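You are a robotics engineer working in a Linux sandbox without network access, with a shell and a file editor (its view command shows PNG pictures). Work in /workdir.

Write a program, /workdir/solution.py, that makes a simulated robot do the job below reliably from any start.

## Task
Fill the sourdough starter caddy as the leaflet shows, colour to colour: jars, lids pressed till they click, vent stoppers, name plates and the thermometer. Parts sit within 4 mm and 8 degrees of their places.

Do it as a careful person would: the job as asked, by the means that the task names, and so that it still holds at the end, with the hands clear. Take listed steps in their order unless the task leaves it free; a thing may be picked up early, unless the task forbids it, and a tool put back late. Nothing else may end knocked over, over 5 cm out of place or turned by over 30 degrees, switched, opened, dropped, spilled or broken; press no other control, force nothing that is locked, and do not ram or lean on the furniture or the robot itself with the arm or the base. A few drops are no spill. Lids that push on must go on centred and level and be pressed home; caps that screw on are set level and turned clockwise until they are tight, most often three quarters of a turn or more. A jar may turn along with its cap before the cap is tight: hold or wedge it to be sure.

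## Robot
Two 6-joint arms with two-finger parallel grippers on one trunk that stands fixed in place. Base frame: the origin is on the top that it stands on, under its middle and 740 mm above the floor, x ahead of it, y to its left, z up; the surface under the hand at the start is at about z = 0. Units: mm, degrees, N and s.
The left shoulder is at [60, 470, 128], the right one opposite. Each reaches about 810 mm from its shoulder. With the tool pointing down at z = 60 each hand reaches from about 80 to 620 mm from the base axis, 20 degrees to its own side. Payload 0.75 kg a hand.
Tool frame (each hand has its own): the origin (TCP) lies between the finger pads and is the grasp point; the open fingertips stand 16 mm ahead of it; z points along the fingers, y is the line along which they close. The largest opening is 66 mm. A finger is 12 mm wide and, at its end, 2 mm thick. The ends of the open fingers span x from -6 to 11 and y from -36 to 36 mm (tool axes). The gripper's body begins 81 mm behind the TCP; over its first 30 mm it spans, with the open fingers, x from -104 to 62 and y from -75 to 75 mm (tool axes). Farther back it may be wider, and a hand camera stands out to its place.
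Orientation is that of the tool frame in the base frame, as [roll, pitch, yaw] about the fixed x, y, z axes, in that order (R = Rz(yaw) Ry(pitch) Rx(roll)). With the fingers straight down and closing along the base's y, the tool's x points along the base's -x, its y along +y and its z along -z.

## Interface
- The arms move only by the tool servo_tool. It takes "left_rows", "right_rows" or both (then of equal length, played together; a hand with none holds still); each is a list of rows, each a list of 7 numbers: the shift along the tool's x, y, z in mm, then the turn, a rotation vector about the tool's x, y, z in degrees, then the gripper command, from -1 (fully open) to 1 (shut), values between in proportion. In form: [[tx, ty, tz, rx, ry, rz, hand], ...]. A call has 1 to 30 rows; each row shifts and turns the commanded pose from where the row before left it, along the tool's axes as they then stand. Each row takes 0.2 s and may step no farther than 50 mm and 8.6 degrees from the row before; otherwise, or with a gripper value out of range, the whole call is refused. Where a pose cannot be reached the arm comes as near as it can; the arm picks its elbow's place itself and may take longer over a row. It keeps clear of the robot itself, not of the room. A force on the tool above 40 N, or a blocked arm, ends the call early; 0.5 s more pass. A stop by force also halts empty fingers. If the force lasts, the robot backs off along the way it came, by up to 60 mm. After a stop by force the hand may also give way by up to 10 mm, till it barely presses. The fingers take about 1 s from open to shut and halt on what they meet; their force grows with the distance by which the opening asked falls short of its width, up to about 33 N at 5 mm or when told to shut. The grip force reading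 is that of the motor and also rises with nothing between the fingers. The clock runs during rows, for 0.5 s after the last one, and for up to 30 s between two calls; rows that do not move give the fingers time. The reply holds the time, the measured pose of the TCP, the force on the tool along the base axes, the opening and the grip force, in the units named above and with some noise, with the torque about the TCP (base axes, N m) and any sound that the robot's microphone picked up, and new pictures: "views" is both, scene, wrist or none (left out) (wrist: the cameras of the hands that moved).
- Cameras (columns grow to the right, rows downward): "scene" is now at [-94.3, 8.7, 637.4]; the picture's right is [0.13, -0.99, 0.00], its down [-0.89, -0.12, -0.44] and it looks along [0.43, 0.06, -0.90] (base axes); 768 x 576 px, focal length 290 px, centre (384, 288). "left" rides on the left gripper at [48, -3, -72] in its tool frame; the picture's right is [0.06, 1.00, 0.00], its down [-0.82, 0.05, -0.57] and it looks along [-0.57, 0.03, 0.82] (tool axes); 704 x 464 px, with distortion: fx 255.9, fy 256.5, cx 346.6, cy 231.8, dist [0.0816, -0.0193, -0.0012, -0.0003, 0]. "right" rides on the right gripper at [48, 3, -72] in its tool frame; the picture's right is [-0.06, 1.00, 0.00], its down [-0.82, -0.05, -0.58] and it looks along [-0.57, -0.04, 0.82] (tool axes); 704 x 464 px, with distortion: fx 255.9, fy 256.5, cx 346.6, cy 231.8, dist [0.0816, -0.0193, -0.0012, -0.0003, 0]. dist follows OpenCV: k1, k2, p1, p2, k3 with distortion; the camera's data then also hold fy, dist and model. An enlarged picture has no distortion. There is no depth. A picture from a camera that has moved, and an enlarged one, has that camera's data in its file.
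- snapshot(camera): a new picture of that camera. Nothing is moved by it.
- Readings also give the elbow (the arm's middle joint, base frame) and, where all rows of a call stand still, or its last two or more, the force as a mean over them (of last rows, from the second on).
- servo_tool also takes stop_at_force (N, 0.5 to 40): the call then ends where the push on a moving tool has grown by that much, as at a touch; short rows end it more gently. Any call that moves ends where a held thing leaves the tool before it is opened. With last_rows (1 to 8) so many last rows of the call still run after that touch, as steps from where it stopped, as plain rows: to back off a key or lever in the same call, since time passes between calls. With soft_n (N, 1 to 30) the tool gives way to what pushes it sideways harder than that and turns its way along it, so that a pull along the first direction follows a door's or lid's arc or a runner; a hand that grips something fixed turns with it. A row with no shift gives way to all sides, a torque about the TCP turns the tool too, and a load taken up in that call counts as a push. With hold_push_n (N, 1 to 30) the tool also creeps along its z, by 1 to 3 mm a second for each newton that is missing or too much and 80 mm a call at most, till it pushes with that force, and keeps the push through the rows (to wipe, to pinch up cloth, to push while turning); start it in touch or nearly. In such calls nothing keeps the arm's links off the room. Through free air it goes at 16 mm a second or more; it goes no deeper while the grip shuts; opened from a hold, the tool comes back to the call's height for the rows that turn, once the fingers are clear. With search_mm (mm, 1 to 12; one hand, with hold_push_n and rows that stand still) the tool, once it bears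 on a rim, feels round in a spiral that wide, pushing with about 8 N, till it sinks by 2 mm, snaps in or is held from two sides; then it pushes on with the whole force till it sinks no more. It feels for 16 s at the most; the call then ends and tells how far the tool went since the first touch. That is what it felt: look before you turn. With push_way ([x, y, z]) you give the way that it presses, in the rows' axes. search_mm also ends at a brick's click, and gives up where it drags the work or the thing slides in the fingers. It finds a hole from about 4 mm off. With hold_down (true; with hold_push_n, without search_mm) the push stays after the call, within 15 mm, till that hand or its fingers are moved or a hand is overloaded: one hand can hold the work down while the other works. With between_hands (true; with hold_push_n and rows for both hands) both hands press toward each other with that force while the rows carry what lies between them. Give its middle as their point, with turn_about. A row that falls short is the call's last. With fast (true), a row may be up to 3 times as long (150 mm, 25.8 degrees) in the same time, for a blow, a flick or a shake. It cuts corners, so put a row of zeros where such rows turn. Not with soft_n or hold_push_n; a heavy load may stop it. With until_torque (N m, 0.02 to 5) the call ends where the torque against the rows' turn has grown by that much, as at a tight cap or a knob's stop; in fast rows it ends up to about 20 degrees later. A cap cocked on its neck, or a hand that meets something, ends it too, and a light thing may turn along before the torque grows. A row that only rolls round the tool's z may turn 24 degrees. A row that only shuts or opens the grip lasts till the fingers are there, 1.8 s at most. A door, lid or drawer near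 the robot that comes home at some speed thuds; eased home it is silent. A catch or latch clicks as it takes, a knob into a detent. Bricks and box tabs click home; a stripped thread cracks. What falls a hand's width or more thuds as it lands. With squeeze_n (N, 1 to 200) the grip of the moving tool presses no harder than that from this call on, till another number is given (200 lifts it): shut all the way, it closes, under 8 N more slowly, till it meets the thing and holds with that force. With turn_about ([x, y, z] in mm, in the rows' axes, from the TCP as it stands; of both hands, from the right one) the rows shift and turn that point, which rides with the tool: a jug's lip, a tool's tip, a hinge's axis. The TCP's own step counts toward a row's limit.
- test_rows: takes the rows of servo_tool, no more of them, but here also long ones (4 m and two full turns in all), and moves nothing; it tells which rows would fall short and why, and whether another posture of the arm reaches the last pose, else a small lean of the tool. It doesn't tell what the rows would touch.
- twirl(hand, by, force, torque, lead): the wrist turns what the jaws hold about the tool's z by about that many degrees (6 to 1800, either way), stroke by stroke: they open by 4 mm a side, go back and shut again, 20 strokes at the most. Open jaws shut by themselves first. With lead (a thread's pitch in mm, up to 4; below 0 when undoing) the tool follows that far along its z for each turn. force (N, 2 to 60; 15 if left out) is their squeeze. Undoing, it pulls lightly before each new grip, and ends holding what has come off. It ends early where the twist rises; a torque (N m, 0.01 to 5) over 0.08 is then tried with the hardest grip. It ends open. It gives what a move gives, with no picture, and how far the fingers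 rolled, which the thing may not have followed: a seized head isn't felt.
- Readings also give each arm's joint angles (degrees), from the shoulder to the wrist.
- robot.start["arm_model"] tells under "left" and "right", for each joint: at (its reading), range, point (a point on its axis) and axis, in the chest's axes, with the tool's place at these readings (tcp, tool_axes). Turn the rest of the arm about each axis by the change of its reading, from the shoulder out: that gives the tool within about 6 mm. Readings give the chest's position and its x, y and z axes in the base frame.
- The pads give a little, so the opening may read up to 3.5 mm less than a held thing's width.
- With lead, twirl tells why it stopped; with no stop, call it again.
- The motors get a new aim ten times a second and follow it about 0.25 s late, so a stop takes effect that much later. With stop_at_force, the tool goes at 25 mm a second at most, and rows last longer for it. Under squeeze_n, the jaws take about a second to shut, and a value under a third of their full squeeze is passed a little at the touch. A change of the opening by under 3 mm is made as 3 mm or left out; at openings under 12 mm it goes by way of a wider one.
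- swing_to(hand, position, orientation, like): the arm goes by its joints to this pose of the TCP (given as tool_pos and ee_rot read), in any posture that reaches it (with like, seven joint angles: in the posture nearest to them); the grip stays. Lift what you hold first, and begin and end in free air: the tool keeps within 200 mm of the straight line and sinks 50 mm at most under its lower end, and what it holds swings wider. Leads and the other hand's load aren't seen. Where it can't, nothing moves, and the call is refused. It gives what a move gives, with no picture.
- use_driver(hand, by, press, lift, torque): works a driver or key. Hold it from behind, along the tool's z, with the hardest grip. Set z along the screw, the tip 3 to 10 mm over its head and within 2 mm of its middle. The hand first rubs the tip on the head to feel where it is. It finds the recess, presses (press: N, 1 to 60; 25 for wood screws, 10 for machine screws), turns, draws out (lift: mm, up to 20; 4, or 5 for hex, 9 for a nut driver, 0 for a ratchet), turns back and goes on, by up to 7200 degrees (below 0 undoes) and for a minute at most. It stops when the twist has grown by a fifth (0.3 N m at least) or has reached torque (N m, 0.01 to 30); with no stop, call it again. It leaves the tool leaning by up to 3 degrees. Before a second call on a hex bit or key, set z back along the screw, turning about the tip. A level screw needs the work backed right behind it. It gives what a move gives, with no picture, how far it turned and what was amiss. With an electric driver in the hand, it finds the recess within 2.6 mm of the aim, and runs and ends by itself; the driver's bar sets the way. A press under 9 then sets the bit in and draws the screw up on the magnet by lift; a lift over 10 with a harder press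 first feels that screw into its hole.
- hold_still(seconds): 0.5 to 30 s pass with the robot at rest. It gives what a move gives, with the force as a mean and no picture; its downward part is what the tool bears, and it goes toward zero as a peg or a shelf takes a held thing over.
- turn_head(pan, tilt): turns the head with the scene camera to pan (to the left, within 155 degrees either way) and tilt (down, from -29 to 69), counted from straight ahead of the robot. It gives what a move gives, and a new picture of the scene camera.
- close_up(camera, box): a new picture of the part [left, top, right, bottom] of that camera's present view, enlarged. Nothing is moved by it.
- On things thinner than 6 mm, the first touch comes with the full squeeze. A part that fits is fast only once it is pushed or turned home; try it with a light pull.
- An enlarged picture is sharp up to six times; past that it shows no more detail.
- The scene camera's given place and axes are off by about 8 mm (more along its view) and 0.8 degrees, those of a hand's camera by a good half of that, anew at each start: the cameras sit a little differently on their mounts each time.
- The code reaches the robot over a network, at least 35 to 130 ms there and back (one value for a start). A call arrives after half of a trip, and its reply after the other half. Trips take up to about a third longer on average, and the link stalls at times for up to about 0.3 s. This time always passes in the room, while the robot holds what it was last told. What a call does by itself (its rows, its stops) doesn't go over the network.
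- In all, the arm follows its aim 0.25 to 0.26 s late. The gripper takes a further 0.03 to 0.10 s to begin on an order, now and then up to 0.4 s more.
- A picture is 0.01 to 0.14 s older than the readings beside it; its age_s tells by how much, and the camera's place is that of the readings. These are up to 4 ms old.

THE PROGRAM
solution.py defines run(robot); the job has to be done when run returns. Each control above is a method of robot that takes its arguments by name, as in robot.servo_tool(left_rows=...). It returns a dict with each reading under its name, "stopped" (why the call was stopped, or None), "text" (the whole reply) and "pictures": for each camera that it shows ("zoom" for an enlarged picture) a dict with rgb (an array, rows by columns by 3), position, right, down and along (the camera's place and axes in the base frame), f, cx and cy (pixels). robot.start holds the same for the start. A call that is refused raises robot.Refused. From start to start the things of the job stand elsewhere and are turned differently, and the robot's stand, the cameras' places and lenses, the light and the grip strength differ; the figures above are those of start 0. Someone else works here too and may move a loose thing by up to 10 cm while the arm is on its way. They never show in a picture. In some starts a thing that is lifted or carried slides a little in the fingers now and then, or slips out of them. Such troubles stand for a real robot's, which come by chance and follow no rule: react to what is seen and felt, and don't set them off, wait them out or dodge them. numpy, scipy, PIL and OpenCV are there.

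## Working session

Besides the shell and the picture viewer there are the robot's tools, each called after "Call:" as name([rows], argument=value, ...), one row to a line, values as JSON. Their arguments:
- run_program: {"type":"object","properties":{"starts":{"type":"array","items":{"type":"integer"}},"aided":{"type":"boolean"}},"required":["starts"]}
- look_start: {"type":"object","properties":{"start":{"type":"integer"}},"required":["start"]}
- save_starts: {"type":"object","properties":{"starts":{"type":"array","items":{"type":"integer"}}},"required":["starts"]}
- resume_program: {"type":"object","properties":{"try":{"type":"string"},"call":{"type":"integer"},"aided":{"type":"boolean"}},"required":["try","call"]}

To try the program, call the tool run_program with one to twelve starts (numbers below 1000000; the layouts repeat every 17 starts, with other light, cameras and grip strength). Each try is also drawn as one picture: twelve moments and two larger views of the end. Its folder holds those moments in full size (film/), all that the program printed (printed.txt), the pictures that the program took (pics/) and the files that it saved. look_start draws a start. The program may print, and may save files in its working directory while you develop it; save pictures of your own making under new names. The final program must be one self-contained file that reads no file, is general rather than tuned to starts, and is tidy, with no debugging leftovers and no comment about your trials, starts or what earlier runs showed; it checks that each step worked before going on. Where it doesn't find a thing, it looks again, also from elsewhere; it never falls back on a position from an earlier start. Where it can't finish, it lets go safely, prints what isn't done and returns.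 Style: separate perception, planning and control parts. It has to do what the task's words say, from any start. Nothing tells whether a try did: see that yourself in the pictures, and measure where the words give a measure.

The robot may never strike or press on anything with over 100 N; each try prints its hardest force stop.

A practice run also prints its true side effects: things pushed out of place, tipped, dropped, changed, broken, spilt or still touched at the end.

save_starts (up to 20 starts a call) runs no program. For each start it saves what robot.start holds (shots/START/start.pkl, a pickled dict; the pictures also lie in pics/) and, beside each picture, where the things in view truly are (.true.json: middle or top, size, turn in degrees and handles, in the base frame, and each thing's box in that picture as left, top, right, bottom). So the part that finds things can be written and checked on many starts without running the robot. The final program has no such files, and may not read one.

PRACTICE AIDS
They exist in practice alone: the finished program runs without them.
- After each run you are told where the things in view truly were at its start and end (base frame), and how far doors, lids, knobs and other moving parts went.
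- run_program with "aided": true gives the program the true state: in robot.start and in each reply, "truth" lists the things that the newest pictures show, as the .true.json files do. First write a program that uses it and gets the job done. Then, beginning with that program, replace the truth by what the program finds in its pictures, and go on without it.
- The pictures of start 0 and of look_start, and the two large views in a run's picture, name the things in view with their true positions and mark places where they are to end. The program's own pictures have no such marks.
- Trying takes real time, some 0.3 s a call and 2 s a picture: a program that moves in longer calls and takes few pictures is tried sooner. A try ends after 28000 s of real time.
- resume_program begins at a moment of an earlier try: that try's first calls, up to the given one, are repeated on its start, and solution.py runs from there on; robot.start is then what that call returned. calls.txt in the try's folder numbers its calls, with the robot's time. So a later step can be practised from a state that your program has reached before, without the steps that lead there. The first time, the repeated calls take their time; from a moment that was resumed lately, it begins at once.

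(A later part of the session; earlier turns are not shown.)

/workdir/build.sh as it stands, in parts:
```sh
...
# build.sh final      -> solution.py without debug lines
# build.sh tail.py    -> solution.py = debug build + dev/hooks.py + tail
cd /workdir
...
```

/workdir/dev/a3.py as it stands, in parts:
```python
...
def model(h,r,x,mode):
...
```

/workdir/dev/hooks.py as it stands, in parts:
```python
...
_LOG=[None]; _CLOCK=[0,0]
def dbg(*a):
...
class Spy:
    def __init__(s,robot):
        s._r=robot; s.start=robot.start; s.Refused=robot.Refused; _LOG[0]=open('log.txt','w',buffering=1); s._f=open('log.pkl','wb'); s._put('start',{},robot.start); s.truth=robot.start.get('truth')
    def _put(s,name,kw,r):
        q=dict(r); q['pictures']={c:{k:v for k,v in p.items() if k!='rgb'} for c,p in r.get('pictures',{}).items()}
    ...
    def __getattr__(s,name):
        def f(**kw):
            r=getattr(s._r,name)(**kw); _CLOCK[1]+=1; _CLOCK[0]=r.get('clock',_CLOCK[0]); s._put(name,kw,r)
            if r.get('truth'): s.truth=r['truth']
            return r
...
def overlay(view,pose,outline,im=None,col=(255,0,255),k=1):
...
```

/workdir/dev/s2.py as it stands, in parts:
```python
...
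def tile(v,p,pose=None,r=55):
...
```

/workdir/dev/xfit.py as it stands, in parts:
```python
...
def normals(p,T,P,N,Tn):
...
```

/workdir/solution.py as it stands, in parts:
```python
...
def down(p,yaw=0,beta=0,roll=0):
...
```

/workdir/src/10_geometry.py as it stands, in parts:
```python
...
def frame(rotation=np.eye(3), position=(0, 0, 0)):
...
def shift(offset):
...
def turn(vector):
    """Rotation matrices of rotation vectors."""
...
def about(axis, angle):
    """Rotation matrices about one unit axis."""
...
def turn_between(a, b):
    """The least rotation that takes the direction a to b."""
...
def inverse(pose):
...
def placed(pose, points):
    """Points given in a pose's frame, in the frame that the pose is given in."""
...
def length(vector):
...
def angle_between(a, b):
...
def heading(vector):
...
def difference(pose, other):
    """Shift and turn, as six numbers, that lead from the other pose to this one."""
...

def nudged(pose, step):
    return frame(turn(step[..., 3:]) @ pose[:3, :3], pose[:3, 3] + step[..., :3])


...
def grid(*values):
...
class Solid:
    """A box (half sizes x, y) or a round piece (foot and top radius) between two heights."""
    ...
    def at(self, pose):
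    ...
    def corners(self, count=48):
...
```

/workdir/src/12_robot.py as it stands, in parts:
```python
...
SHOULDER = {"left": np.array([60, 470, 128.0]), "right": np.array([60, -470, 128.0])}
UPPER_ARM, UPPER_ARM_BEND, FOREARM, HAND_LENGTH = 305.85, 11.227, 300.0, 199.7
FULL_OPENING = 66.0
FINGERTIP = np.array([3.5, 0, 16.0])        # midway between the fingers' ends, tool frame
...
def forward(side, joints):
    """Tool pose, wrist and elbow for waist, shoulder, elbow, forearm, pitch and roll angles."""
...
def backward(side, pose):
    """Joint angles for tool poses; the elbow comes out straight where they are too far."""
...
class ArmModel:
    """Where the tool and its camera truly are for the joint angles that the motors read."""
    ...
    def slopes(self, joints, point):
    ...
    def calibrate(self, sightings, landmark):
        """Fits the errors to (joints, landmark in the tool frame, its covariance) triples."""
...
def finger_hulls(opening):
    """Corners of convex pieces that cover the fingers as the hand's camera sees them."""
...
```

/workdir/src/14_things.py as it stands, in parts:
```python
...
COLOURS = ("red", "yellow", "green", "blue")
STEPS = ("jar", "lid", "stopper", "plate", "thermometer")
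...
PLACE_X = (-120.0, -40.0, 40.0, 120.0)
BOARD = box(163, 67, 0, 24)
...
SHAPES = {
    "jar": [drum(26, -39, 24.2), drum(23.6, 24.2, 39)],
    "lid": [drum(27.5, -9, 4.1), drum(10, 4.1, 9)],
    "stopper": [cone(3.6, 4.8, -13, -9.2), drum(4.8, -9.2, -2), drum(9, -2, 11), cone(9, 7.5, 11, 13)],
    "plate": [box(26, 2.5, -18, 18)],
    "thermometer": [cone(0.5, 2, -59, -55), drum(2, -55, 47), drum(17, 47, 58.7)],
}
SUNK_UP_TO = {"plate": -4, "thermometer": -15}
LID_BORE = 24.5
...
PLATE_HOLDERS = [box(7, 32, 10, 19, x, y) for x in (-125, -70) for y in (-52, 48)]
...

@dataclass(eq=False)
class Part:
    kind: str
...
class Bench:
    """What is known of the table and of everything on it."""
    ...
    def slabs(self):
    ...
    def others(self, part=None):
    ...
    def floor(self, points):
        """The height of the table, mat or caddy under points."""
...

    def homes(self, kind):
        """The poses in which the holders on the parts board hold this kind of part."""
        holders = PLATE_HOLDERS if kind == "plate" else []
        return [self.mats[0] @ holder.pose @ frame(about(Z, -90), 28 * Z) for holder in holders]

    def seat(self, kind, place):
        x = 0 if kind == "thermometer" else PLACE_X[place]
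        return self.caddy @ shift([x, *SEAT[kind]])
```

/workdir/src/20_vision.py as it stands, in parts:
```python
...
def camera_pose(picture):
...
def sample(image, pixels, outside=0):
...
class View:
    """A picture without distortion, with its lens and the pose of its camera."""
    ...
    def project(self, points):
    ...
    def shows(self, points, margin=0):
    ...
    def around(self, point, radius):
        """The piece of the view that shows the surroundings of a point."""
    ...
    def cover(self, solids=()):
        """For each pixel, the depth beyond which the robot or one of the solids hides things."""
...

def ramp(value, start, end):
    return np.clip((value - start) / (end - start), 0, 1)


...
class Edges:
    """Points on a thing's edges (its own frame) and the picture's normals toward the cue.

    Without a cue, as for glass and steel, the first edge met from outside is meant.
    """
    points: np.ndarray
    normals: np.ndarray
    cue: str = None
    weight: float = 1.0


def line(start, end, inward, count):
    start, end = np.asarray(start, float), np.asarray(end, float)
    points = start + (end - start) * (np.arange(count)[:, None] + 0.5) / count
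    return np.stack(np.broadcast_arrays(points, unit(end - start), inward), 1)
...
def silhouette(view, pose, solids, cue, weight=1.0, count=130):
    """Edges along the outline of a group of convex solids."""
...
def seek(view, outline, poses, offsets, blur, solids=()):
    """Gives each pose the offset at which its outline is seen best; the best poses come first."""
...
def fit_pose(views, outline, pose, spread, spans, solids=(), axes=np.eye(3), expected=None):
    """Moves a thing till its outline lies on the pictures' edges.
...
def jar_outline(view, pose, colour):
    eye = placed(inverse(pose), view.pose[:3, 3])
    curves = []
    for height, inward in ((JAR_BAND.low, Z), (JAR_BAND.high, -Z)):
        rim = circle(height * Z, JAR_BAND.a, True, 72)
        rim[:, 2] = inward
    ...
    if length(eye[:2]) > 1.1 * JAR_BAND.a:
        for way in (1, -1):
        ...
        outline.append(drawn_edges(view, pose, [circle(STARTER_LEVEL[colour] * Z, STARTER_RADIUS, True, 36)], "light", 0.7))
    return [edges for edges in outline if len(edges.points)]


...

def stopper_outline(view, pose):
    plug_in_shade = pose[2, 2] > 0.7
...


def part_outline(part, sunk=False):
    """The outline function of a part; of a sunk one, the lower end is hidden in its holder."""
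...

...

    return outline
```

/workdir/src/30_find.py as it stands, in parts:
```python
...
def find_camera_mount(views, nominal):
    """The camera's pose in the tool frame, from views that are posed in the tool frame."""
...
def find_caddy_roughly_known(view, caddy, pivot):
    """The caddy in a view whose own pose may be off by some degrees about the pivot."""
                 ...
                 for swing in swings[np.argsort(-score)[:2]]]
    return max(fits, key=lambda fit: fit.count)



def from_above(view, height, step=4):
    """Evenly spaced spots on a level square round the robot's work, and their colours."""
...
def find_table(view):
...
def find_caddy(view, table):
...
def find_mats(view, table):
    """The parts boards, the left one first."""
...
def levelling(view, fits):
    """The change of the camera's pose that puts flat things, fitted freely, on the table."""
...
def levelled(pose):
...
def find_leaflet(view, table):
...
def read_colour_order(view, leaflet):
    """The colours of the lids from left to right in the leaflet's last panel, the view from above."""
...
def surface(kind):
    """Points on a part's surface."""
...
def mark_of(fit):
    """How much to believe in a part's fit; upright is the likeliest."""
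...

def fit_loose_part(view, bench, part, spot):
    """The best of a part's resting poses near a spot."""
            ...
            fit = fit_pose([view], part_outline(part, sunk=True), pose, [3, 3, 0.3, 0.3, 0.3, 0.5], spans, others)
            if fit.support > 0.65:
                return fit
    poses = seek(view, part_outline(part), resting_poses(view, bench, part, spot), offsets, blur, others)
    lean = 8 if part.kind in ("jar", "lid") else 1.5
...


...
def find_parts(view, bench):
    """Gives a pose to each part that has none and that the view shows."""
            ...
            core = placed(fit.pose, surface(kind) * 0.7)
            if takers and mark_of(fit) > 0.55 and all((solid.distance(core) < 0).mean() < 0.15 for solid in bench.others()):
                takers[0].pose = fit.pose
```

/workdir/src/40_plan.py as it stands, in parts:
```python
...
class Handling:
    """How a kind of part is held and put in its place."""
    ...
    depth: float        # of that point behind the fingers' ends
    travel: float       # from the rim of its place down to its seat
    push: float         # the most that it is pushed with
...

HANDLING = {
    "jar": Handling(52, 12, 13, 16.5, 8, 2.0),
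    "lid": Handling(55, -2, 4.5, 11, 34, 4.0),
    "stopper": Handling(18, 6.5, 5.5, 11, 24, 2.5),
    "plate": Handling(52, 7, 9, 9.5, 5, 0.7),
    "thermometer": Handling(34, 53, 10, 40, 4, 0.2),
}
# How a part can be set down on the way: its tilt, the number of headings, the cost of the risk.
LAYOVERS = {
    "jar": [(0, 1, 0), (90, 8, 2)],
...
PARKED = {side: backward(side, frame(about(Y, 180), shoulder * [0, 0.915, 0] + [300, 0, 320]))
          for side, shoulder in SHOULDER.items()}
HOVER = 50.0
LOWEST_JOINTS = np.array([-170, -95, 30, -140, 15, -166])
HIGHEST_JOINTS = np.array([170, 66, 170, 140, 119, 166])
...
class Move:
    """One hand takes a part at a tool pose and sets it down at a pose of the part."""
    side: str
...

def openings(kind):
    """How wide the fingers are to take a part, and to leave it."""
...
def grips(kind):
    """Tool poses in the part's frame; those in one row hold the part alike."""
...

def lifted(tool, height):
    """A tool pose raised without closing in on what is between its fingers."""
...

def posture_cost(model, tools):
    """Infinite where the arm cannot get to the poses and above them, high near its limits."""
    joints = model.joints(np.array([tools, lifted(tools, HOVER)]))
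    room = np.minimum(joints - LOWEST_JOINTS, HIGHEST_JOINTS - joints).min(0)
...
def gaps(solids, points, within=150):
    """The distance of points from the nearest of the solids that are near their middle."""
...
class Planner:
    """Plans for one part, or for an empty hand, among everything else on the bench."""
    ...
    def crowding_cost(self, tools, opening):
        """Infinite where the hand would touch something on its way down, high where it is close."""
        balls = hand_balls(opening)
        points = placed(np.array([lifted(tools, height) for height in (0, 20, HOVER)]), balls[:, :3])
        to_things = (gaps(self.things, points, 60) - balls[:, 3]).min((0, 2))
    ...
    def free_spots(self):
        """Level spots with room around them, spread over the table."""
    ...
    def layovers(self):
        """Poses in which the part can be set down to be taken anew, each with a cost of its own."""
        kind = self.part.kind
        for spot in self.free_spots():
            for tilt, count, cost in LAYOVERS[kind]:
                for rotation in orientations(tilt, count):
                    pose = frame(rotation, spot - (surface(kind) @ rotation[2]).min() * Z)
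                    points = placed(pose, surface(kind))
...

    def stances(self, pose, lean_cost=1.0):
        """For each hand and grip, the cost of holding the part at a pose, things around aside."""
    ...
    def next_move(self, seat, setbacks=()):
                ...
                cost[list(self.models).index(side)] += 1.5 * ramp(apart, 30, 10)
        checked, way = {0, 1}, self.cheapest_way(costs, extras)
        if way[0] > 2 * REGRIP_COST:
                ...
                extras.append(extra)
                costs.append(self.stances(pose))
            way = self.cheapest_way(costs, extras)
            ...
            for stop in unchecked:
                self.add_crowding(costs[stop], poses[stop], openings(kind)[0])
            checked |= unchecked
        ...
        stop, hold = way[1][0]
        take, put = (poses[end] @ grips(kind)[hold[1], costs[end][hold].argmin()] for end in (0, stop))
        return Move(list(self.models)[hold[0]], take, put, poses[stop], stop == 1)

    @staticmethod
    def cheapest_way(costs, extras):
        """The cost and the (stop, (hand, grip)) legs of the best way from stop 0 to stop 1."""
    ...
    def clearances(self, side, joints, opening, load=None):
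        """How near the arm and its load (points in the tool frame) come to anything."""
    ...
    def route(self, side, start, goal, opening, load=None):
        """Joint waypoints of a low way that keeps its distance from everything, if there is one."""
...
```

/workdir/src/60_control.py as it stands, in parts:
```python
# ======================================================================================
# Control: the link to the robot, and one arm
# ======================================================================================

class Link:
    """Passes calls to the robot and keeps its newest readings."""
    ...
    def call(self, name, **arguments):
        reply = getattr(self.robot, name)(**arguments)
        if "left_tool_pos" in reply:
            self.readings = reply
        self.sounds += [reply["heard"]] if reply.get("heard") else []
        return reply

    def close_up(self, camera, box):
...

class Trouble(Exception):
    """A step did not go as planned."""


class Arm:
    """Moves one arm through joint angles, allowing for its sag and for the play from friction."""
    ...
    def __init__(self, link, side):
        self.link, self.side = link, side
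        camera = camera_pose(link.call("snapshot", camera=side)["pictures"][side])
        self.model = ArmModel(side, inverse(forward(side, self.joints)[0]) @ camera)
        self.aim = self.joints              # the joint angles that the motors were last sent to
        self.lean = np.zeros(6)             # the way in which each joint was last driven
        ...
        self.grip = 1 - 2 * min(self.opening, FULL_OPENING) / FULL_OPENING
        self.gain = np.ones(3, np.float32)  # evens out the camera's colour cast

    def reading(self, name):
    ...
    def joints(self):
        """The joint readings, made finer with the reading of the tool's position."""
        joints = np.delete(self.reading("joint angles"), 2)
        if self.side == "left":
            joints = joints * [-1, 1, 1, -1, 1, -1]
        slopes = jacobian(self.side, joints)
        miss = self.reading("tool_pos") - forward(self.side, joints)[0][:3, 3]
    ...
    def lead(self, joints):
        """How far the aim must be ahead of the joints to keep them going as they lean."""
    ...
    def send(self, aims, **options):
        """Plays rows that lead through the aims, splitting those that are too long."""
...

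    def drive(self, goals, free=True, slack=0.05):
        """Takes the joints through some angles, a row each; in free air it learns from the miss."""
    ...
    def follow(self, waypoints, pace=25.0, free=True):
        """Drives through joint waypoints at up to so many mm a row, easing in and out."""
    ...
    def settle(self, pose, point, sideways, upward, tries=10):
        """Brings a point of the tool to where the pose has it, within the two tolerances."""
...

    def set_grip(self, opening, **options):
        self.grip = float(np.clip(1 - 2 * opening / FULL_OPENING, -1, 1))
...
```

```bash
cd /workdir; python3 - <<'E'
def edit(f,*pairs):
    s=open(f).read()
    for a,b in pairs:
        assert s.count(a)==1,(f,a,s.count(a))
        s=s.replace(a,b)
    open(f,'w').write(s)
open('dev/ed.py','w').write('''def edit(f,*pairs):
    f='/workdir/src/'+f if not f.startswith('/') else f
    s=open(f).read()
    for p in pairs:
        if len(p)==3:
            a,z,b=p; assert s.count(a)==1,(f,a,s.count(a)); i=s.index(a); j=s.index(z,i) if z else len(s); s=s[:i]+b+s[j:]
        else:
            a,b=p; assert s.count(a)==1,(f,a,s.count(a)); s=s.replace(a,b)
    open(f,'w').write(s)
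''')
E
cd dev; python3 - <<'E'
from ed import edit
edit('14_things.py',
('SUNK_UP_TO = {"plate": -4, "thermometer": -15}','SUNK_UP_TO = {"jar": -20, "lid": -10, "stopper": -3, "plate": -4, "thermometer": -15}'),
('''@dataclass(eq=False)
class Part:''','''def aligned(kind, pose, like):
    """Of the poses in which a part looks the same, the one that is turned most like another."""
    if kind == "plate":
        rotations = pose[:3, :3] @ turn(180 * np.eye(4)[:, 1:])
        return frame(max(rotations, key=lambda rotation: np.trace(rotation.T @ like[:3, :3])), pose[:3, 3])
    return frame(turn_between(like[:3, 2], pose[:3, 2]) @ like[:3, :3], pose[:3, 3])


@dataclass(eq=False)
class Part:'''),
('''    def homes(self, kind):''','''    def seat(''','''    def slots(self):
        return [self.seat("plate", place) for place in range(len(PLACE_X))]

    def homes(self, kind):
        """The poses in which holders keep this kind of part standing."""
        if kind != "plate":
            return []
        return self.slots() + [self.mats[0] @ holder.pose @ frame(about(Z, -90), 28 * Z) for holder in PLATE_HOLDERS]

'''))
edit('10_geometry.py',
('''def nudged(''','''def close_to(pose, other, distance, angle):
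    step = difference(pose, other)
    return length(step[:3]) < distance and length(step[3:]) < angle


def nudged('''))
edit('20_vision.py',
('''def part_outline(''',None,'''def plate_outline(view, pose, colour):
    return [silhouette(view, pose, SHAPES["plate"], colour)]


def thermometer_outline(view, pose, _):
    edges = silhouette(view, pose, SHAPES["thermometer"], None)
    dial = edges.points[:, 2] > SHAPES["thermometer"][-1].low - 0.1
    return [edges.only(dial), replace(edges.only(~dial), weight=0.5)]


def part_outline(part, sunk=False):
    """The outline function of a part; of a sunk one, the lower end is hidden in its holder."""
    whole = {"jar": jar_outline, "lid": lid_outline, "stopper": stopper_outline,
             "plate": plate_outline, "thermometer": thermometer_outline}[part.kind]
    lowest = SUNK_UP_TO[part.kind] if sunk else -np.inf

    def outline(view, pose):
        groups = [edges.only(edges.points[:, 2] > lowest) for edges in whole(view, pose, part.colour)]
        return [edges for edges in groups if len(edges.points)]

    return outline
'''),
('def stopper_outline(view, pose):','def stopper_outline(view, pose, _):'),
('    return [edges for edges in outline if len(edges.points)]\n','    return outline\n'),
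('''    weight: float = 1.0

''','''    weight: float = 1.0

    def only(self, chosen):
        return replace(self, points=self.points[chosen], normals=self.normals[chosen])

'''),
('''def ramp(''','''def colour_gains(view, spots):
    """The gains that even out a camera's colour cast, from spots that are mostly bare table."""
    colours = sample(view.rgb, view.project(spots[view.shows(spots)])).astype(float)
    lit = colours[colours[:, 1] >= np.percentile(colours[:, 1], 45)]
    return np.array([185, 170, 138]) / np.median(lit, 0)


def ramp('''))
edit('30_find.py',
('''    return max(fits, key=lambda fit: fit.count)



def from_above''','''    return max(fits, key=lambda fit: fit.count)


def from_above'''),
('mark_of(fit) > 0.55 and all(','is_convincing(fit, kind) and all('),
('''def fit_loose_part(''','''def is_convincing(fit, kind):
    return mark_of(fit) > (0.78 if kind == "stopper" else 0.55)


def fit_loose_part('''),
('''            if fit.support > 0.65:
                return fit
''','''            if fit.support > 0.65:
                return replace(fit, pose=frame(fit.pose[:3, :3], [*fit.pose[:2, 3], home[2, 3]]))
'''),
('''                takers[0].pose = fit.pose
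''','''                takers[0].pose = fit.pose


def refit(views, outline, pose, spread, solids=(), axes=np.eye(3)):
    """Fits an outline that is known to within twice its spread (mm and degrees along the axes)."""
    scale = views[-1].scale(pose[:3, 3])
    offsets = grid(*(1.5 * np.arange(-int(1.4 * doubt), int(1.4 * doubt) + 1) for doubt in spread[:3])) @ axes.T
    start, = seek(views[-1], outline, [pose], offsets[np.argsort(length(offsets))], min(1.2 * scale, 4), solids)
    return fit_pose(views, outline, start, spread, np.maximum(np.array([2.5, 1.5, 1, 0.6, 0.4]) * scale, 2), solids, axes, pose)


def refit_part(views, bench, part, pose, spread):
    sunk = part.place is not None or any(length((home - pose)[:3, 3]) < 15 for home in bench.homes(part.kind))
    return refit(views, part_outline(part, sunk), pose, spread, bench.others(part))


def find_part_nearby(view, bench, part):
    """How a part lies that is close to where it was thought to be; None if it is not there."""
    spot = placed(part.pose, part_outline(part)(view, part.pose)[0].points.mean(0))
    fit = fit_loose_part(view, bench, part, spot)
    pose = aligned(part.kind, fit.pose, part.pose)
    dbg('  nearby', mark_of(fit), difference(pose, part.pose))  #dbg
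    return pose if mark_of(fit) > 0.6 else None


def fit_in_hand(view, tool, part, held, solids=(), sunk=False):
    """The pose of a held part in the tool frame; it can slide and pivot between the pads."""
    outline, scale, axes = part_outline(part, sunk), view.scale(tool[:3, 3]), tool[:3, :3]
    pivoted = [tool @ shift(FINGERTIP / 2) @ frame(about(Y, angle)) @ shift(-FINGERTIP / 2) @ held for angle in range(-30, 31, 5)]
    offsets = grid(np.arange(-9, 10, 1.5), [0], np.arange(-9, 13, 1.5)) @ axes.T
    starts = [tool @ held] + seek(view, outline, pivoted, offsets, 0.8 * scale, solids)[:2]
    spans = np.maximum(np.array([2.5, 1.5, 1, 0.6, 0.4]) * scale, 2)
    fits = [fit_pose([view], outline, start, [3, 0.3, 3, 0.7, 8, 0.7], spans, solids, axes, tool @ held) for start in starts]
    fit = max(fits, key=lambda fit: fit.count * (1.05 if fit is fits[0] else 1))
    return replace(fit, pose=aligned(part.kind, inverse(tool) @ fit.pose, held))
'''))
edit('40_plan.py',
('''    travel: float       # from the rim''','''    hover: float        # from where the hand comes straight down on it, or with it
    travel: float       # from the rim'''),
('''    "jar": Handling(52''','''}
# How a part''','''    "jar": Handling(52, 12, 13, 70, 16.5, 8, 2.0),
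    "lid": Handling(55, -2, 4.5, 50, 11, 32, 4.0),
    "stopper": Handling(18, 6.5, 5.5, 50, 11, 24, 2.5),
    "plate": Handling(52, 7, 9, 55, 9.5, 5, 0.7),
    "thermometer": Handling(34, 53, 10, 65, 40, 4, 0.2),
'''),
('HOVER = 50.0\n',''),
('''    """One hand takes a part at a tool pose''','''def openings''','''    """One hand takes a part at a tool pose, to set it down at a pose of the part."""
    side: str
    take: np.ndarray
    target: np.ndarray


'''),
('def posture_cost(model, tools):','def posture_cost(model, tools, hover):'),
('lifted(tools, HOVER)]))','lifted(tools, hover)]))'),
('for height in (0, 20, HOVER)]','for height in (0, 20, 50)]'),
('''        kind = self.part.kind
        for spot in self.free_spots():''','''        kind = self.part.kind
        for slot in self.bench.slots() if kind == "plate" else []:
            if gaps(self.bench.others(), slot[None, :3, 3]) > 10:
                yield from ((slot @ frame(about(Z, way)), 2) for way in (0, 180))
        for spot in self.free_spots():'''),
('''    def stances(self''','''        checked, way''','''    def stances(self, tools, lean_cost=1.0):
        """For each hand, the cost of tool poses, things around aside."""
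        leaning = lean_cost * (angle_between(tools[..., :3, 2], -Z) / 30) ** 2
        return np.array([posture_cost(model, tools, HANDLING[self.part.kind].hover) + leaning for model in self.models.values()])

    def add_crowding(self, costs, tools, opening):
        possible = np.isfinite(costs).any(0)
        if possible.any():
            costs[:, possible] += self.crowding_cost(tools[possible], opening)

    def way_to_put(self, held, target):
        """For a part in the hand: the target, or failing that a layover, and the tool pose there."""
        kind = self.part.kind
        spun = frame(about(Z, np.arange(0, 360, 360 if kind == "plate" else 10))) @ inverse(held)

        def best_at(pose, extra):
            costs = self.stances(pose @ spun)
            self.add_crowding(costs, pose @ spun, openings(kind)[1] - 2)
            return costs.min() + extra, pose, pose @ spun[costs.argmin()]

        best = best_at(target, 0)
        if np.isinf(best[0]):
            best = min(itertools.starmap(best_at, self.layovers()), key=lambda option: option[0], default=best)
        dbg('  put', best[0], best[1] is target)  #dbg
        return best[1:] if np.isfinite(best[0]) else None

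    def next_move(self, seat, setbacks=()):
        """The first move of the cheapest way to the seat; tool poses that failed cost more."""
        kind = self.part.kind
        poses, extras = [self.part.pose, seat], [np.inf, 0]
        costs = [self.stances(self.part.pose @ grips(kind)), self.stances(seat @ grips(kind), HANDLING[kind].lean_cost)]
        if kind == "thermometer":
            costs[1][:, inverse(grips(kind))[..., 0, 2] < np.sin(np.radians(60))] = np.inf  # the dial would hide the tip
        for pose, cost, opening in zip(poses, costs, openings(kind)):
            self.add_crowding(cost, pose @ grips(kind), opening)
            for side, tool in setbacks:
                apart = np.abs((pose @ grips(kind) - tool)[..., :3, :] * [40, 40, 40, 1]).max((-1, -2))
                cost[list(self.models).index(side)] += 1.5 * ramp(apart, 30, 10)
'''),
('costs.append(self.stances(pose))','costs.append(self.stances(pose @ grips(kind)))'),
('self.add_crowding(costs[stop], poses[stop], ','self.add_crowding(costs[stop], poses[stop] @ grips(kind), '),
('''        take, put = (''','''
    @staticmethod''','''        return Move(list(self.models)[hold[0]], poses[0] @ grips(kind)[hold[1], costs[0][hold].argmin()], poses[stop])
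'''))
edit('60_control.py',
('''# Control: the link to the robot, and one arm''','''# Control: the link to the robot, its head and its arms'''),
('''class Link:''','''class Trouble(Exception):
    """A step did not go as planned."""


class Link:'''),
('''        reply = getattr(self.robot, name)(**arguments)
''','''        try:
            reply = getattr(self.robot, name)(**arguments)
        except self.robot.Refused as refusal:
            raise Trouble(f"{name} was refused: {refusal}") from None
'''),
('''class Trouble(Exception):
    """A step did not go as planned."""


class Arm:''','''class Head:
    """The scene camera; its view is pieced together from enlarged pictures."""

    def __init__(self, link):
        self.link = link
        self.mount = np.eye(4)      # the camera's true pose in the frame of its reported one

    def look(self, pan=0):
        rows, columns = np.array(self.link.call("turn_head", pan=pan, tilt=60)["pictures"]["scene"]["rgb"].shape[:2]) // 3
        tiles = [[self.link.close_up("scene", np.array([i, j, i + 1, j + 1]) * [columns, rows, columns, rows])
                  for i in range(3)] for j in range(3)]
        first = tiles[0][0]
        view = View(np.vstack([np.hstack([tile["rgb"] for tile in row]) for row in tiles]), first["f"],
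                    np.array([first["cx"], first["cy"]]) - 0.5, camera_pose(first) @ self.mount)
        view.rgb = cv2.transform(view.rgb, np.diag(colour_gains(view, grid(range(100, 600, 10), range(-500, 500, 10), [0]))))
        return view


class Arm:'''),
('''        camera = camera_pose(link.call("snapshot", camera=side)["pictures"][side])
        self.model = ArmModel(side, inverse(forward(side, self.joints)[0]) @ camera)
''','''        picture = link.call("snapshot", camera=side)["pictures"][side]
        self.lens = View(picture["rgb"], picture["f"], np.array([picture["cx"], picture["cy"]]), camera_pose(picture))
        self.model = ArmModel(side, inverse(forward(side, self.joints)[0]) @ self.lens.pose)
'''),
('''        self.gain = np.ones(3, np.float32)  # evens out the camera's colour cast''','''        self.gains = np.ones(3)             # even out the camera's colour cast'''),
('''    def drive(self''','''    def swing(self, joints):
        """Goes by the robot's own way to some joint angles, which also makes the aim known."""
        pose = forward(self.side, joints)[0]
        self.link.call("swing_to", hand=self.side, position=pose[:3, 3].tolist(),
                       orientation=Rotation.from_matrix(pose[:3, :3]).as_euler("xyz", degrees=True).tolist(),
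                       like=np.insert(joints * JOINT_SIGNS[self.side], 2, 0).tolist())
        self.aim, self.lean, self.bias = joints, np.zeros(6), np.zeros(6)

    def drive(self'''),
('''        joints = np.delete(self.reading("joint angles"), 2)
        if self.side == "left":
            joints = joints * [-1, 1, 1, -1, 1, -1]
''','''        joints = np.delete(self.reading("joint angles"), 2) * JOINT_SIGNS[self.side]
'''),
('''    def set_grip(''',None,'''    def poise(self, pose, point):
        """Lets a point of the tool sink through its place in the pose, by the shoulder alone."""
        joints = self.model.joints(pose)
        rise = np.eye(6)[1] / self.model.slopes(joints, point)[2, 1]
        self.settle(self.model.tool(joints + 4.5 * rise), point, 0.45, 1.5)
        height = self.height_over(pose, point)
        self.drive([self.joints - share * (height + 3) * rise for share in (0.4, 0.7, 1)], free=False)
        dbg('  poised', placed(self.tool, point) - placed(pose, point), self.lift_force)  #dbg

    def height_over(self, pose, point):
        return (placed(self.tool, point) - placed(pose, point))[2]

    def bear_down(self, pose, point, force):
        """Aims at a pose, and beyond it by as much as makes a point of the tool push straight down."""
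        joints = self.model.joints(pose)
        self.follow([joints - self.model.slopes(joints, point)[2] * force / self.STIFFNESS], pace=5, free=False)

    def press(self, pose, point, force, overshoot):
        """Lowers a point of the tool toward a pose, and presses where it meets something."""
        height, idle, sounds = self.height_over(pose, point), min(self.lift_force, 4), len(self.link.sounds)
        aimed, effort = height, 0
        log = []  #dbg
        while height - aimed < 3 and height > -overshoot and self.lift_force < idle + force + 4:
            aimed -= np.clip(aimed / 2, 4, 10)
            self.move(shift(aimed * Z) @ pose, pace=5, free=False)
            height = self.height_over(pose, point)
            log.append('%.1f/%.0fN' % (height, self.lift_force))  #dbg
        while (missing := force + idle - self.lift_force) > 1.5 and effort < 2 * force and height > -overshoot:
            effort += min(missing * 0.8, 8) if effort else min(force, 12)
            self.push(shift(height * Z) @ pose, point, effort)
            height = self.height_over(pose, point)
            log.append('e%.0f:%.1f/%.0fN' % (effort, height, self.lift_force))  #dbg
            if len(self.link.sounds) > sounds:
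                break
        log.append(str(self.reading("contact_force")) + str(difference(self.tool, pose)))  #dbg
        for rest in (effort / 3, 0)[effort < 12:]:
            self.push(shift(self.height_over(pose, point) * Z) @ pose, point, rest)
        dbg('  press', *log, self.link.sounds[sounds:], 'eased %.1f/%.0fN' % (self.height_over(pose, point), self.lift_force))  #dbg
        return self.link.sounds[sounds:]

    def set_grip(self, opening):
        self.grip = float(np.clip(1 - 2 * opening / FULL_OPENING, -1, 1))
        self.send([self.aim])

    def look(self, points=None):
        """A view from the hand's camera, enlarged so far that it still takes in the points."""
        size = np.array(self.lens.rgb.shape[1::-1])
        middle, share = size * [0.5, 0.4], 0.7
        if points is not None:
            pixels = replace(self.lens, pose=self.tool @ self.model.camera).project(points)
            middle, share = (pixels.min(0) + pixels.max(0)) / 2, np.clip((np.ptp(pixels, axis=0) / size).max(), 0.3, 0.9)
        half = share * size / 2
        middle = middle.clip(half, size - half)
        picture = self.link.close_up(self.side, np.r_[middle - half, middle + half])
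        joints = backward(self.side, camera_pose(picture) @ inverse(self.model.nominal_camera))
        tool, opening = self.model.tool(joints), min(self.opening, FULL_OPENING)
        return View(cv2.transform(picture["rgb"], np.diag(self.gains)), picture["f"], np.array([picture["cx"], picture["cy"]]) - 0.5,
                    tool @ self.model.camera, [placed(tool, hull) for hull in finger_hulls(opening)],
                    joints, opening)

'''))
edit('60_control.py',
('''    def bear_down(self''','''    def press(''','''    def push(self, pose, point, force):
        """Aims at a pose, and beyond it by as much as makes a point of the tool push straight down."""
        joints = self.model.joints(pose)
        self.lean = np.zeros(6)
        aim = joints + self.bias + self.lead(joints) - self.model.slopes(joints, point)[2] * force / self.STIFFNESS
        self.send(np.linspace(self.aim, aim, 3)[1:])

'''))
edit('12_robot.py',
('UPPER_ARM, UPPER_ARM_BEND, FOREARM','JOINT_SIGNS = {"left": np.array([-1, 1, 1, -1, 1, -1]), "right": np.ones(6)}\nUPPER_ARM, UPPER_ARM_BEND, FOREARM'))
E
cat > ../src/70_hand.py <<'E'

# ======================================================================================
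# Control: what a hand does with the parts
# ======================================================================================

class CaddyMoved(Trouble):
    """The caddy is not where it was last seen."""


def surroundings(kind, pose, margin):
    """Points that enclose a part with a margin."""
    return (placed(pose, surface(kind))[:, None] + margin * np.r_[np.eye(3), -np.eye(3)]).reshape(-1, 3)


class Hand:
    # Views of the caddy that bring out the arm's errors: heading, lean, distance, and how far short they aim.
    SIGHTINGS = ((0, 0, 220, 0), (60, 20, 200, 40), (100, 30, 210, 60), (30, -20, 250, 0),
                 (0, 30, 180, 90), (-40, -15, 240, 0), (-100, 30, 210, 60), (-60, 15, 190, 40))
    # Where to try, in the seat's axes, when a part has come down on the rim.
    PECKS = ((0, 0), (0, 0), (0, 1), (0, -1), (1, 0), (-1, 0), (1, 1.7), (-1, -1.7), (-1, 1.7), (1, -1.7))

    def __init__(self, arm, bench):
        self.arm, self.model, self.bench = arm, arm.model, bench
        self.part = None            # what it holds
        self.held = None            # and that part's pose in the tool frame
        self.parked = False

    def planner(self, part=None):
        return Planner(self.bench, {self.arm.side: self.model}, part or self.part)

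    def travel(self, joints):
        load = placed(self.held, surface(self.part.kind)) if self.part else None
        waypoints = self.planner().route(self.arm.side, self.arm.joints, joints, self.arm.opening, load)
        if waypoints is None:
            raise Trouble("no way is free")
        self.parked = False
        self.arm.follow(waypoints, 25 if self.part else 38)

    def park(self):
        if not self.parked:
            self.travel(PARKED[self.arm.side])
            self.arm.swing(PARKED[self.arm.side])
            self.parked = True

    def calibrate_camera(self):
        """Finds its camera's colour cast from the table, and its mount from the fingers."""
        arm, planner = self.arm, self.planner()
        bare = grid(range(100, 600, 10), range(-500, 500, 10), [0])
        bare = bare[gaps(planner.things + self.bench.slabs(), bare) > 20]
        toward = heading(self.bench.caddy[:3, 3] - SHOULDER[arm.side])
        for swing in (0, 25, -25):
            self.travel(self.model.joints(frame(about(Z, toward + swing), SHOULDER[arm.side]) @ frame(about(Y, 180), [280, 0, 80])))
            view = arm.look()
            in_sight = sample(view.cover(planner.things), view.project(bare)) > 5e3
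            if in_sight.sum() > 30:
                arm.gains = arm.gains * colour_gains(view, bare[in_sight])
            views = []
            for opening in (30, FULL_OPENING):
                arm.set_grip(opening)
                views.append(replace(arm.look(), pose=self.model.nominal_camera, blinds=[]))
            mount = find_camera_mount(views, self.model.nominal_camera)
            dbg('gains', arm.gains.round(2).tolist(), in_sight.sum())  #dbg
            if mount is not None:
                self.model.camera = mount
                return
        raise Trouble(f"the {arm.side} camera does not show the fingers")

    def calibrate_arm(self):
        """Finds the arm's errors by looking at the caddy from all sides; tells if that worked."""
        caddy, sightings, misses = self.bench.caddy, [], []
        toward = about(Z, heading(caddy[:3, 3] - SHOULDER[self.arm.side]))
        self.model.errors[:] = 0
        for swing, lean, distance, short in self.SIGHTINGS:
            tool = frame(toward @ about(Z, swing) @ about(Y, 180 + lean))
            tool[:3, 3] = caddy[:3, 3] + 35 * Z - short * toward[:, 0] - placed(tool @ self.model.camera, distance * Z)
            tool[2, 3] = max(tool[2, 3], 140)
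            while self.model.joints(tool)[2] < 45:
                tool[:3, 3] -= 5 * toward[:, 0]
            joints = self.model.joints(tool).clip(LOWEST_JOINTS, HIGHEST_JOINTS)
            if self.planner().clearances(self.arm.side, joints[None], FULL_OPENING)[0] < 30:
                continue
            self.travel(joints)
            view = self.arm.look()
            tool = self.model.tool(view.joints)
            fit = find_caddy_roughly_known(view, caddy, tool[:3, 3])
            dbg('cal', view.joints.round(0), fit.support, fit.count, difference(fit.pose, caddy))  #dbg
            if fit.support > 0.5 and fit.count > 80:
                sightings.append((view.joints, inverse(tool) @ fit.pose, fit.covariance))
                misses = self.model.calibrate(sightings, caddy)
        dbg('errors', self.model.errors, misses)  #dbg
        return sum(miss < 2 for miss in misses) >= 5

    def take(self, part, tool):
        """Picks a part up; tells False if it is found to lie so that a new plan is needed."""
        arm, handling, expected = self.arm, HANDLING[part.kind], part.pose
        grip = inverse(expected) @ tool
        arm.set_grip(openings(part.kind)[0])
        self.travel(self.model.joints(lifted(tool, handling.hover)))
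        views = [arm.look(surroundings(part.kind, expected, 35))]
        part.pose = find_part_nearby(views[0], self.bench, part)
        show('near', views[0], part, part.pose if part.pose is not None else expected)  #dbg
        if part.pose is None:
            raise Trouble(f"the {part} is not where it was")
        if not close_to(part.pose, expected, 12, 8):
            return False
        arm.move(lifted(part.pose @ grip, handling.hover - 28))
        views.append(arm.look(surroundings(part.kind, part.pose, 15)))
        fit = refit_part(views, self.bench, part, part.pose, [3, 3, 3, 1, 1, 3])
        dbg('  second look', fit.support, difference(fit.pose, part.pose), true_error(part, fit.pose))  #dbg
        show('second', views[1], part, fit.pose)  #dbg
        if fit.support < 0.55:
            arm.move(lifted(tool, handling.hover))
            return False
        tool = fit.pose @ grip
        arm.settle(lifted(tool, handling.hover - 32), FINGERTIP, 2, 6)
        arm.move(lifted(tool, 2), pace=8)
        if arm.height_over(tool, FINGERTIP) > 10:
            raise Trouble(f"the fingers met something on their way to the {part}")
        arm.settle(tool, FINGERTIP, 1.2, 1, tries=3)
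        before = arm.tool
        arm.set_grip(0)
        dbg('  gripped', arm.opening, arm.reading('finger_force'), arm.lift_force)  #dbg
        if not -4.5 < arm.opening - handling.width < 2.5:
            arm.set_grip(openings(part.kind)[0])
            raise Trouble(f"the fingers missed the {part}")
        self.part, self.held = part, inverse(before) @ fit.pose
        self.held = centred(part.kind, self.held)
        arm.move(shift(14 * Z) @ arm.tool, pace=5, free=False)
        arm.move(lifted(tool, handling.hover), pace=15)
        return True

    def check_hold(self, sunk=False):
        """Sees how the part now sits between the fingers; gives its pose on the bench."""
        part = self.part
        if self.arm.opening < HANDLING[part.kind].width - 8:
            raise Trouble(f"the {part} slipped from the fingers")
        view = self.arm.look(surroundings(part.kind, self.arm.tool @ self.held, 8))
        tool = self.model.tool(view.joints)
        fit = fit_in_hand(view, tool, part, self.held, sunk=sunk)
        dbg('  in hand', fit.support, fit.count, difference(fit.pose, self.held), 'w', self.arm.opening, true_error(part, tool @ fit.pose))  #dbg
        show('held', view, part, tool @ fit.pose)  #dbg
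        if fit.support > 0.4:
            self.held = fit.pose
        return tool @ self.held

    def tool_for(self, pose):
        """The tool pose, near the present one, that has the held part at a pose."""
        return aligned(self.part.kind, pose, self.arm.tool @ self.held) @ inverse(self.held)

    def bring(self, target):
        """Carries the part over the target, or over a layover if its hold does not allow that."""
        for _ in range(3):
            self.check_hold()
            way = self.planner().way_to_put(self.held, target)
            if way is None:
                raise Trouble(f"the {self.part} cannot be put down as it is held")
            held, hover = self.held, HANDLING[self.part.kind].hover
            self.travel(self.model.joints(shift(hover * Z) @ way[1]))
            self.check_hold()
            if close_to(self.held, held, 8, 8):
                break
        return way[0]

    def sight(self, seat):
        """Where the hand's own camera sees a seat of the caddy."""
        bench, arm = self.bench, self.arm
        view = arm.look(np.r_[BOARD.at(bench.caddy).corners(), seat[None, :3, 3]])
        hiding = bench.others(self.part) + [solid.at(arm.tool @ self.held) for solid in SHAPES[self.part.kind]]
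        fit = refit([view], caddy_outline, bench.caddy, [3, 3, 1.5, 0.3, 0.3, 0.7], hiding)
        seen = fit.pose @ inverse(bench.caddy) @ seat
        dbg('  caddy', fit.support, fit.count, difference(seen, seat))  #dbg
        show('caddy', view, caddy_outline, fit.pose)  #dbg
        if fit.support < 0.45 or not close_to(seen, seat, 6, 3):
            raise CaddyMoved("the caddy is not where it was")
        return seen

    def insert(self, seat):
        """Puts the held part into a seat; gives the seat as seen, and whether there was a click."""
        arm, kind = self.arm, self.part.kind
        handling = HANDLING[kind]
        arm.move(shift((handling.travel + 14) * Z) @ self.tool_for(self.sight(seat)))
        for peck in self.PECKS:
            self.check_hold()
            seen = self.sight(seat)
            tool, tip = self.tool_for(seen @ shift([*peck, 0])), placed(self.held, SHAPES[kind][0].low * Z)
            arm.poise(shift(handling.travel * Z) @ tool, tip)
            clicked = any(sound in heard for heard in arm.press(tool, tip, handling.push, 8) for sound in ("click", "snap"))
            height = (self.check_hold(sunk=True) - seen)[2, 3]
            dbg('  height', height, clicked)  #dbg
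            if clicked or height < 3.5:
                return seen, clicked
            arm.move(shift((handling.travel + 10) * Z) @ self.tool_for(seen), pace=8, free=False)
        raise Trouble(f"the {self.part} does not go in")

    def set_down(self, pose):
        """Lowers the held part on to something flat."""
        tool = self.tool_for(pose)
        self.arm.move(shift(12 * Z) @ tool)
        self.arm.settle(shift(8 * Z) @ tool, self.held[:3, 3], 3, 3, tries=2)
        self.arm.press(tool, self.held[:3, 3], 2, 12)

    def let_go(self):
        """Opens the fingers and rises; the part is taken to stay where it is."""
        part, tool = self.part, self.arm.tool
        part.pose, self.part = tool @ self.held, None
        self.arm.set_grip(openings(part.kind)[1])
        self.arm.move(lifted(tool, HANDLING[part.kind].hover - 15))

    def inspect(self, part, seat):
        """The pose of a part that was just put into a seat; None if it is not there."""
        view = self.arm.look(surroundings(part.kind, seat, 20))
        seat = aligned(part.kind, seat, part.pose)
        fit = refit_part([view], self.bench, part, seat, [1.5, 1.5, 2, 3, 3, 1])
        dbg('  inspect', fit.support, fit.count, difference(fit.pose, seat), true_error(part, seat))  #dbg
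        show('done', view, part, fit.pose)  #dbg
        return fit.pose if fit.support > 0.45 else None

    def press_home(self, part, seat):
        """Presses on a lid or a stopper with the fingertips; tells whether there was a click."""
        arm, (top, opening) = self.arm, {"lid": (SHAPES["lid"][0].high, 30), "stopper": (SHAPES["stopper"][-1].high, 0)}[part.kind]
        tool = frame(arm.tool[:3, :3], placed(seat, top * Z)) @ shift(-FINGERTIP)
        arm.set_grip(opening)
        arm.settle(shift(16 * Z) @ tool, FINGERTIP, 1, 3)
        sounds = arm.press(tool, FINGERTIP, HANDLING[part.kind].push, 8)
        arm.move(shift(30 * Z) @ tool, free=False)
        arm.set_grip(openings(part.kind)[1])
        return bool(sounds)

E
cat > ../src/80_job.py <<'E'

# ======================================================================================
# The job
# ======================================================================================

class Job:
    ATTEMPTS = 8        # for each part

    def __init__(self, robot):
        self.link = Link(robot)
        self.head = Head(self.link)
        self.bench = Bench()
        self.hands = {side: Hand(Arm(self.link, side), self.bench) for side in SHOULDER}
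        self.setbacks = []
        self.attempts = {part: 0 for part in self.bench.parts}

    def park(self, but=None):
        for hand in self.hands.values():
            if hand is not but:
                hand.park()

    def find_furniture(self, view):
        """Finds the table and the boards, and levels the scene camera by them."""
        mats = find_mats(view, find_table(view))
        change = levelling(view, mats)
        self.head.mount = self.head.mount @ inverse(view.pose) @ change @ view.pose
        view.pose = change @ view.pose
        self.bench.table = find_table(view)
        self.bench.mats = [levelled(change @ mat.pose) for mat in mats]
        self.bench.caddy = levelled(find_caddy(view, self.bench.table).pose)

    def prepare(self):
        bench = self.bench
        for side, hand in self.hands.items():
            hand.arm.swing(PARKED[side])
            hand.parked = True
        view = self.head.look()
        self.find_furniture(view)
        anchor(bench)  #dbg
        for other in itertools.chain([view], map(self.head.look, (20, -20))):
            bench.leaflet = find_leaflet(other, bench.table).pose
            bench.colour_order = read_colour_order(other, bench.leaflet)
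            if bench.colour_order:
                break
        else:
            raise Trouble("the leaflet cannot be read")
        find_parts(view, bench)
        report(bench)  #dbg
        for hand in self.hands.values():
            hand.calibrate_camera()
            for _ in range(3):
                caddy, fitted = bench.caddy, hand.calibrate_arm()
                self.survey()
                if fitted and bench.caddy is caddy:
                    break
            else:
                raise Trouble(f"the {hand.arm.side} arm cannot be calibrated")

    def survey(self):
        """Brings the bench up to date with a view from the head."""
        self.park()
        bench, view = self.bench, self.head.look()
        in_hand = [hand.part for hand in self.hands.values()]
        fit = refit([view.around(bench.caddy[:3, 3], 200)], caddy_outline, bench.caddy, [3, 3, 0.1, 0.01, 0.01, 2], bench.others())
        dbg('survey caddy', fit.support, fit.count, difference(fit.pose, bench.caddy))  #dbg
        if fit.support < 0.5 or not close_to(fit.pose, bench.caddy, 2.5, 1):
            bench.move_caddy(levelled(find_caddy(view, bench.table).pose))
        known = {part: part.pose for part in bench.parts if part.pose is not None and part not in in_hand}
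        marks = {part: refit_part([view.around(pose[:3, 3], 90)], bench, part, pose, [3, 3, 1, 2, 2, 3]) for part, pose in known.items()}
        dbg('survey', ' '.join('%s%s %.2f/%.0f' % (part.kind[0], (part.colour or '')[:1], fit.support, fit.count) for part, fit in marks.items()))  #dbg
        for part, fit in marks.items():
            if fit.support < 0.5:
                part.pose = None
        find_parts(view, bench)
        for part, pose in known.items():
            if part.place is not None and (part.pose is None or length((part.pose - pose)[:3, 3]) < 30):
                part.pose = pose
            elif part.pose is not pose:
                part.place = None
        report(bench)  #dbg

    def search(self, part):
        """Looks for a part with the head turned either way, then with the hands' cameras."""
        self.survey()
        for pan in (25, -25):
            if part.pose is None:
                find_parts(self.head.look(pan), self.bench)
        for hand, (bearing, reach) in itertools.product(self.hands.values(), ((0, 380), (30, 420), (60, 340))):
            if part.pose is None:
                shoulder = SHOULDER[hand.arm.side]
                self.park(but=hand)
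                hand.travel(hand.model.joints(frame(about(Z, -np.sign(shoulder[1]) * bearing), shoulder) @ frame(about(Y, 195), [reach, 0, 80])))
                hand.arm.set_grip(FULL_OPENING)
                find_parts(hand.arm.look(), self.bench)

    def open_places(self, part):
        """The places that are ready for a part."""
        if part.kind == "thermometer":
            return [0]
        beneath = {"lid": "jar", "stopper": "lid"}.get(part.kind)
        filled = {(other.kind, other.place) for other in self.bench.parts}
        return [place for place, colour in enumerate(self.bench.colour_order)
                if part.colour in (colour, None) and (part.kind, place) not in filled and (not beneath or (beneath, place) in filled)]

    def next_task(self, kind):
        """A part and its place: the farthest to go comes first, one that gave trouble last."""
        def urgency(task):
            part, place = task
            apart = 0 if part.pose is None else length((self.bench.seat(kind, place) - part.pose)[:2, 3])
            return -(self.attempts[part] // 3), self.attempts[part] % 3 > 0, apart

        return max(((part, place) for part in self.bench.parts
                    if part.kind == kind and part.place is None and self.attempts[part] < self.ATTEMPTS
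                    for place in self.open_places(part)), key=urgency, default=None)

    def carry(self, part, place):
        """Brings a part to its place, or one leg nearer to it."""
        bench = self.bench
        if part.pose is None:
            self.search(part)
        if part.pose is None:
            self.attempts[part] += 2
            raise Trouble(f"the {part} is nowhere to be seen")
        planner = Planner(bench, {side: hand.model for side, hand in self.hands.items()}, part)
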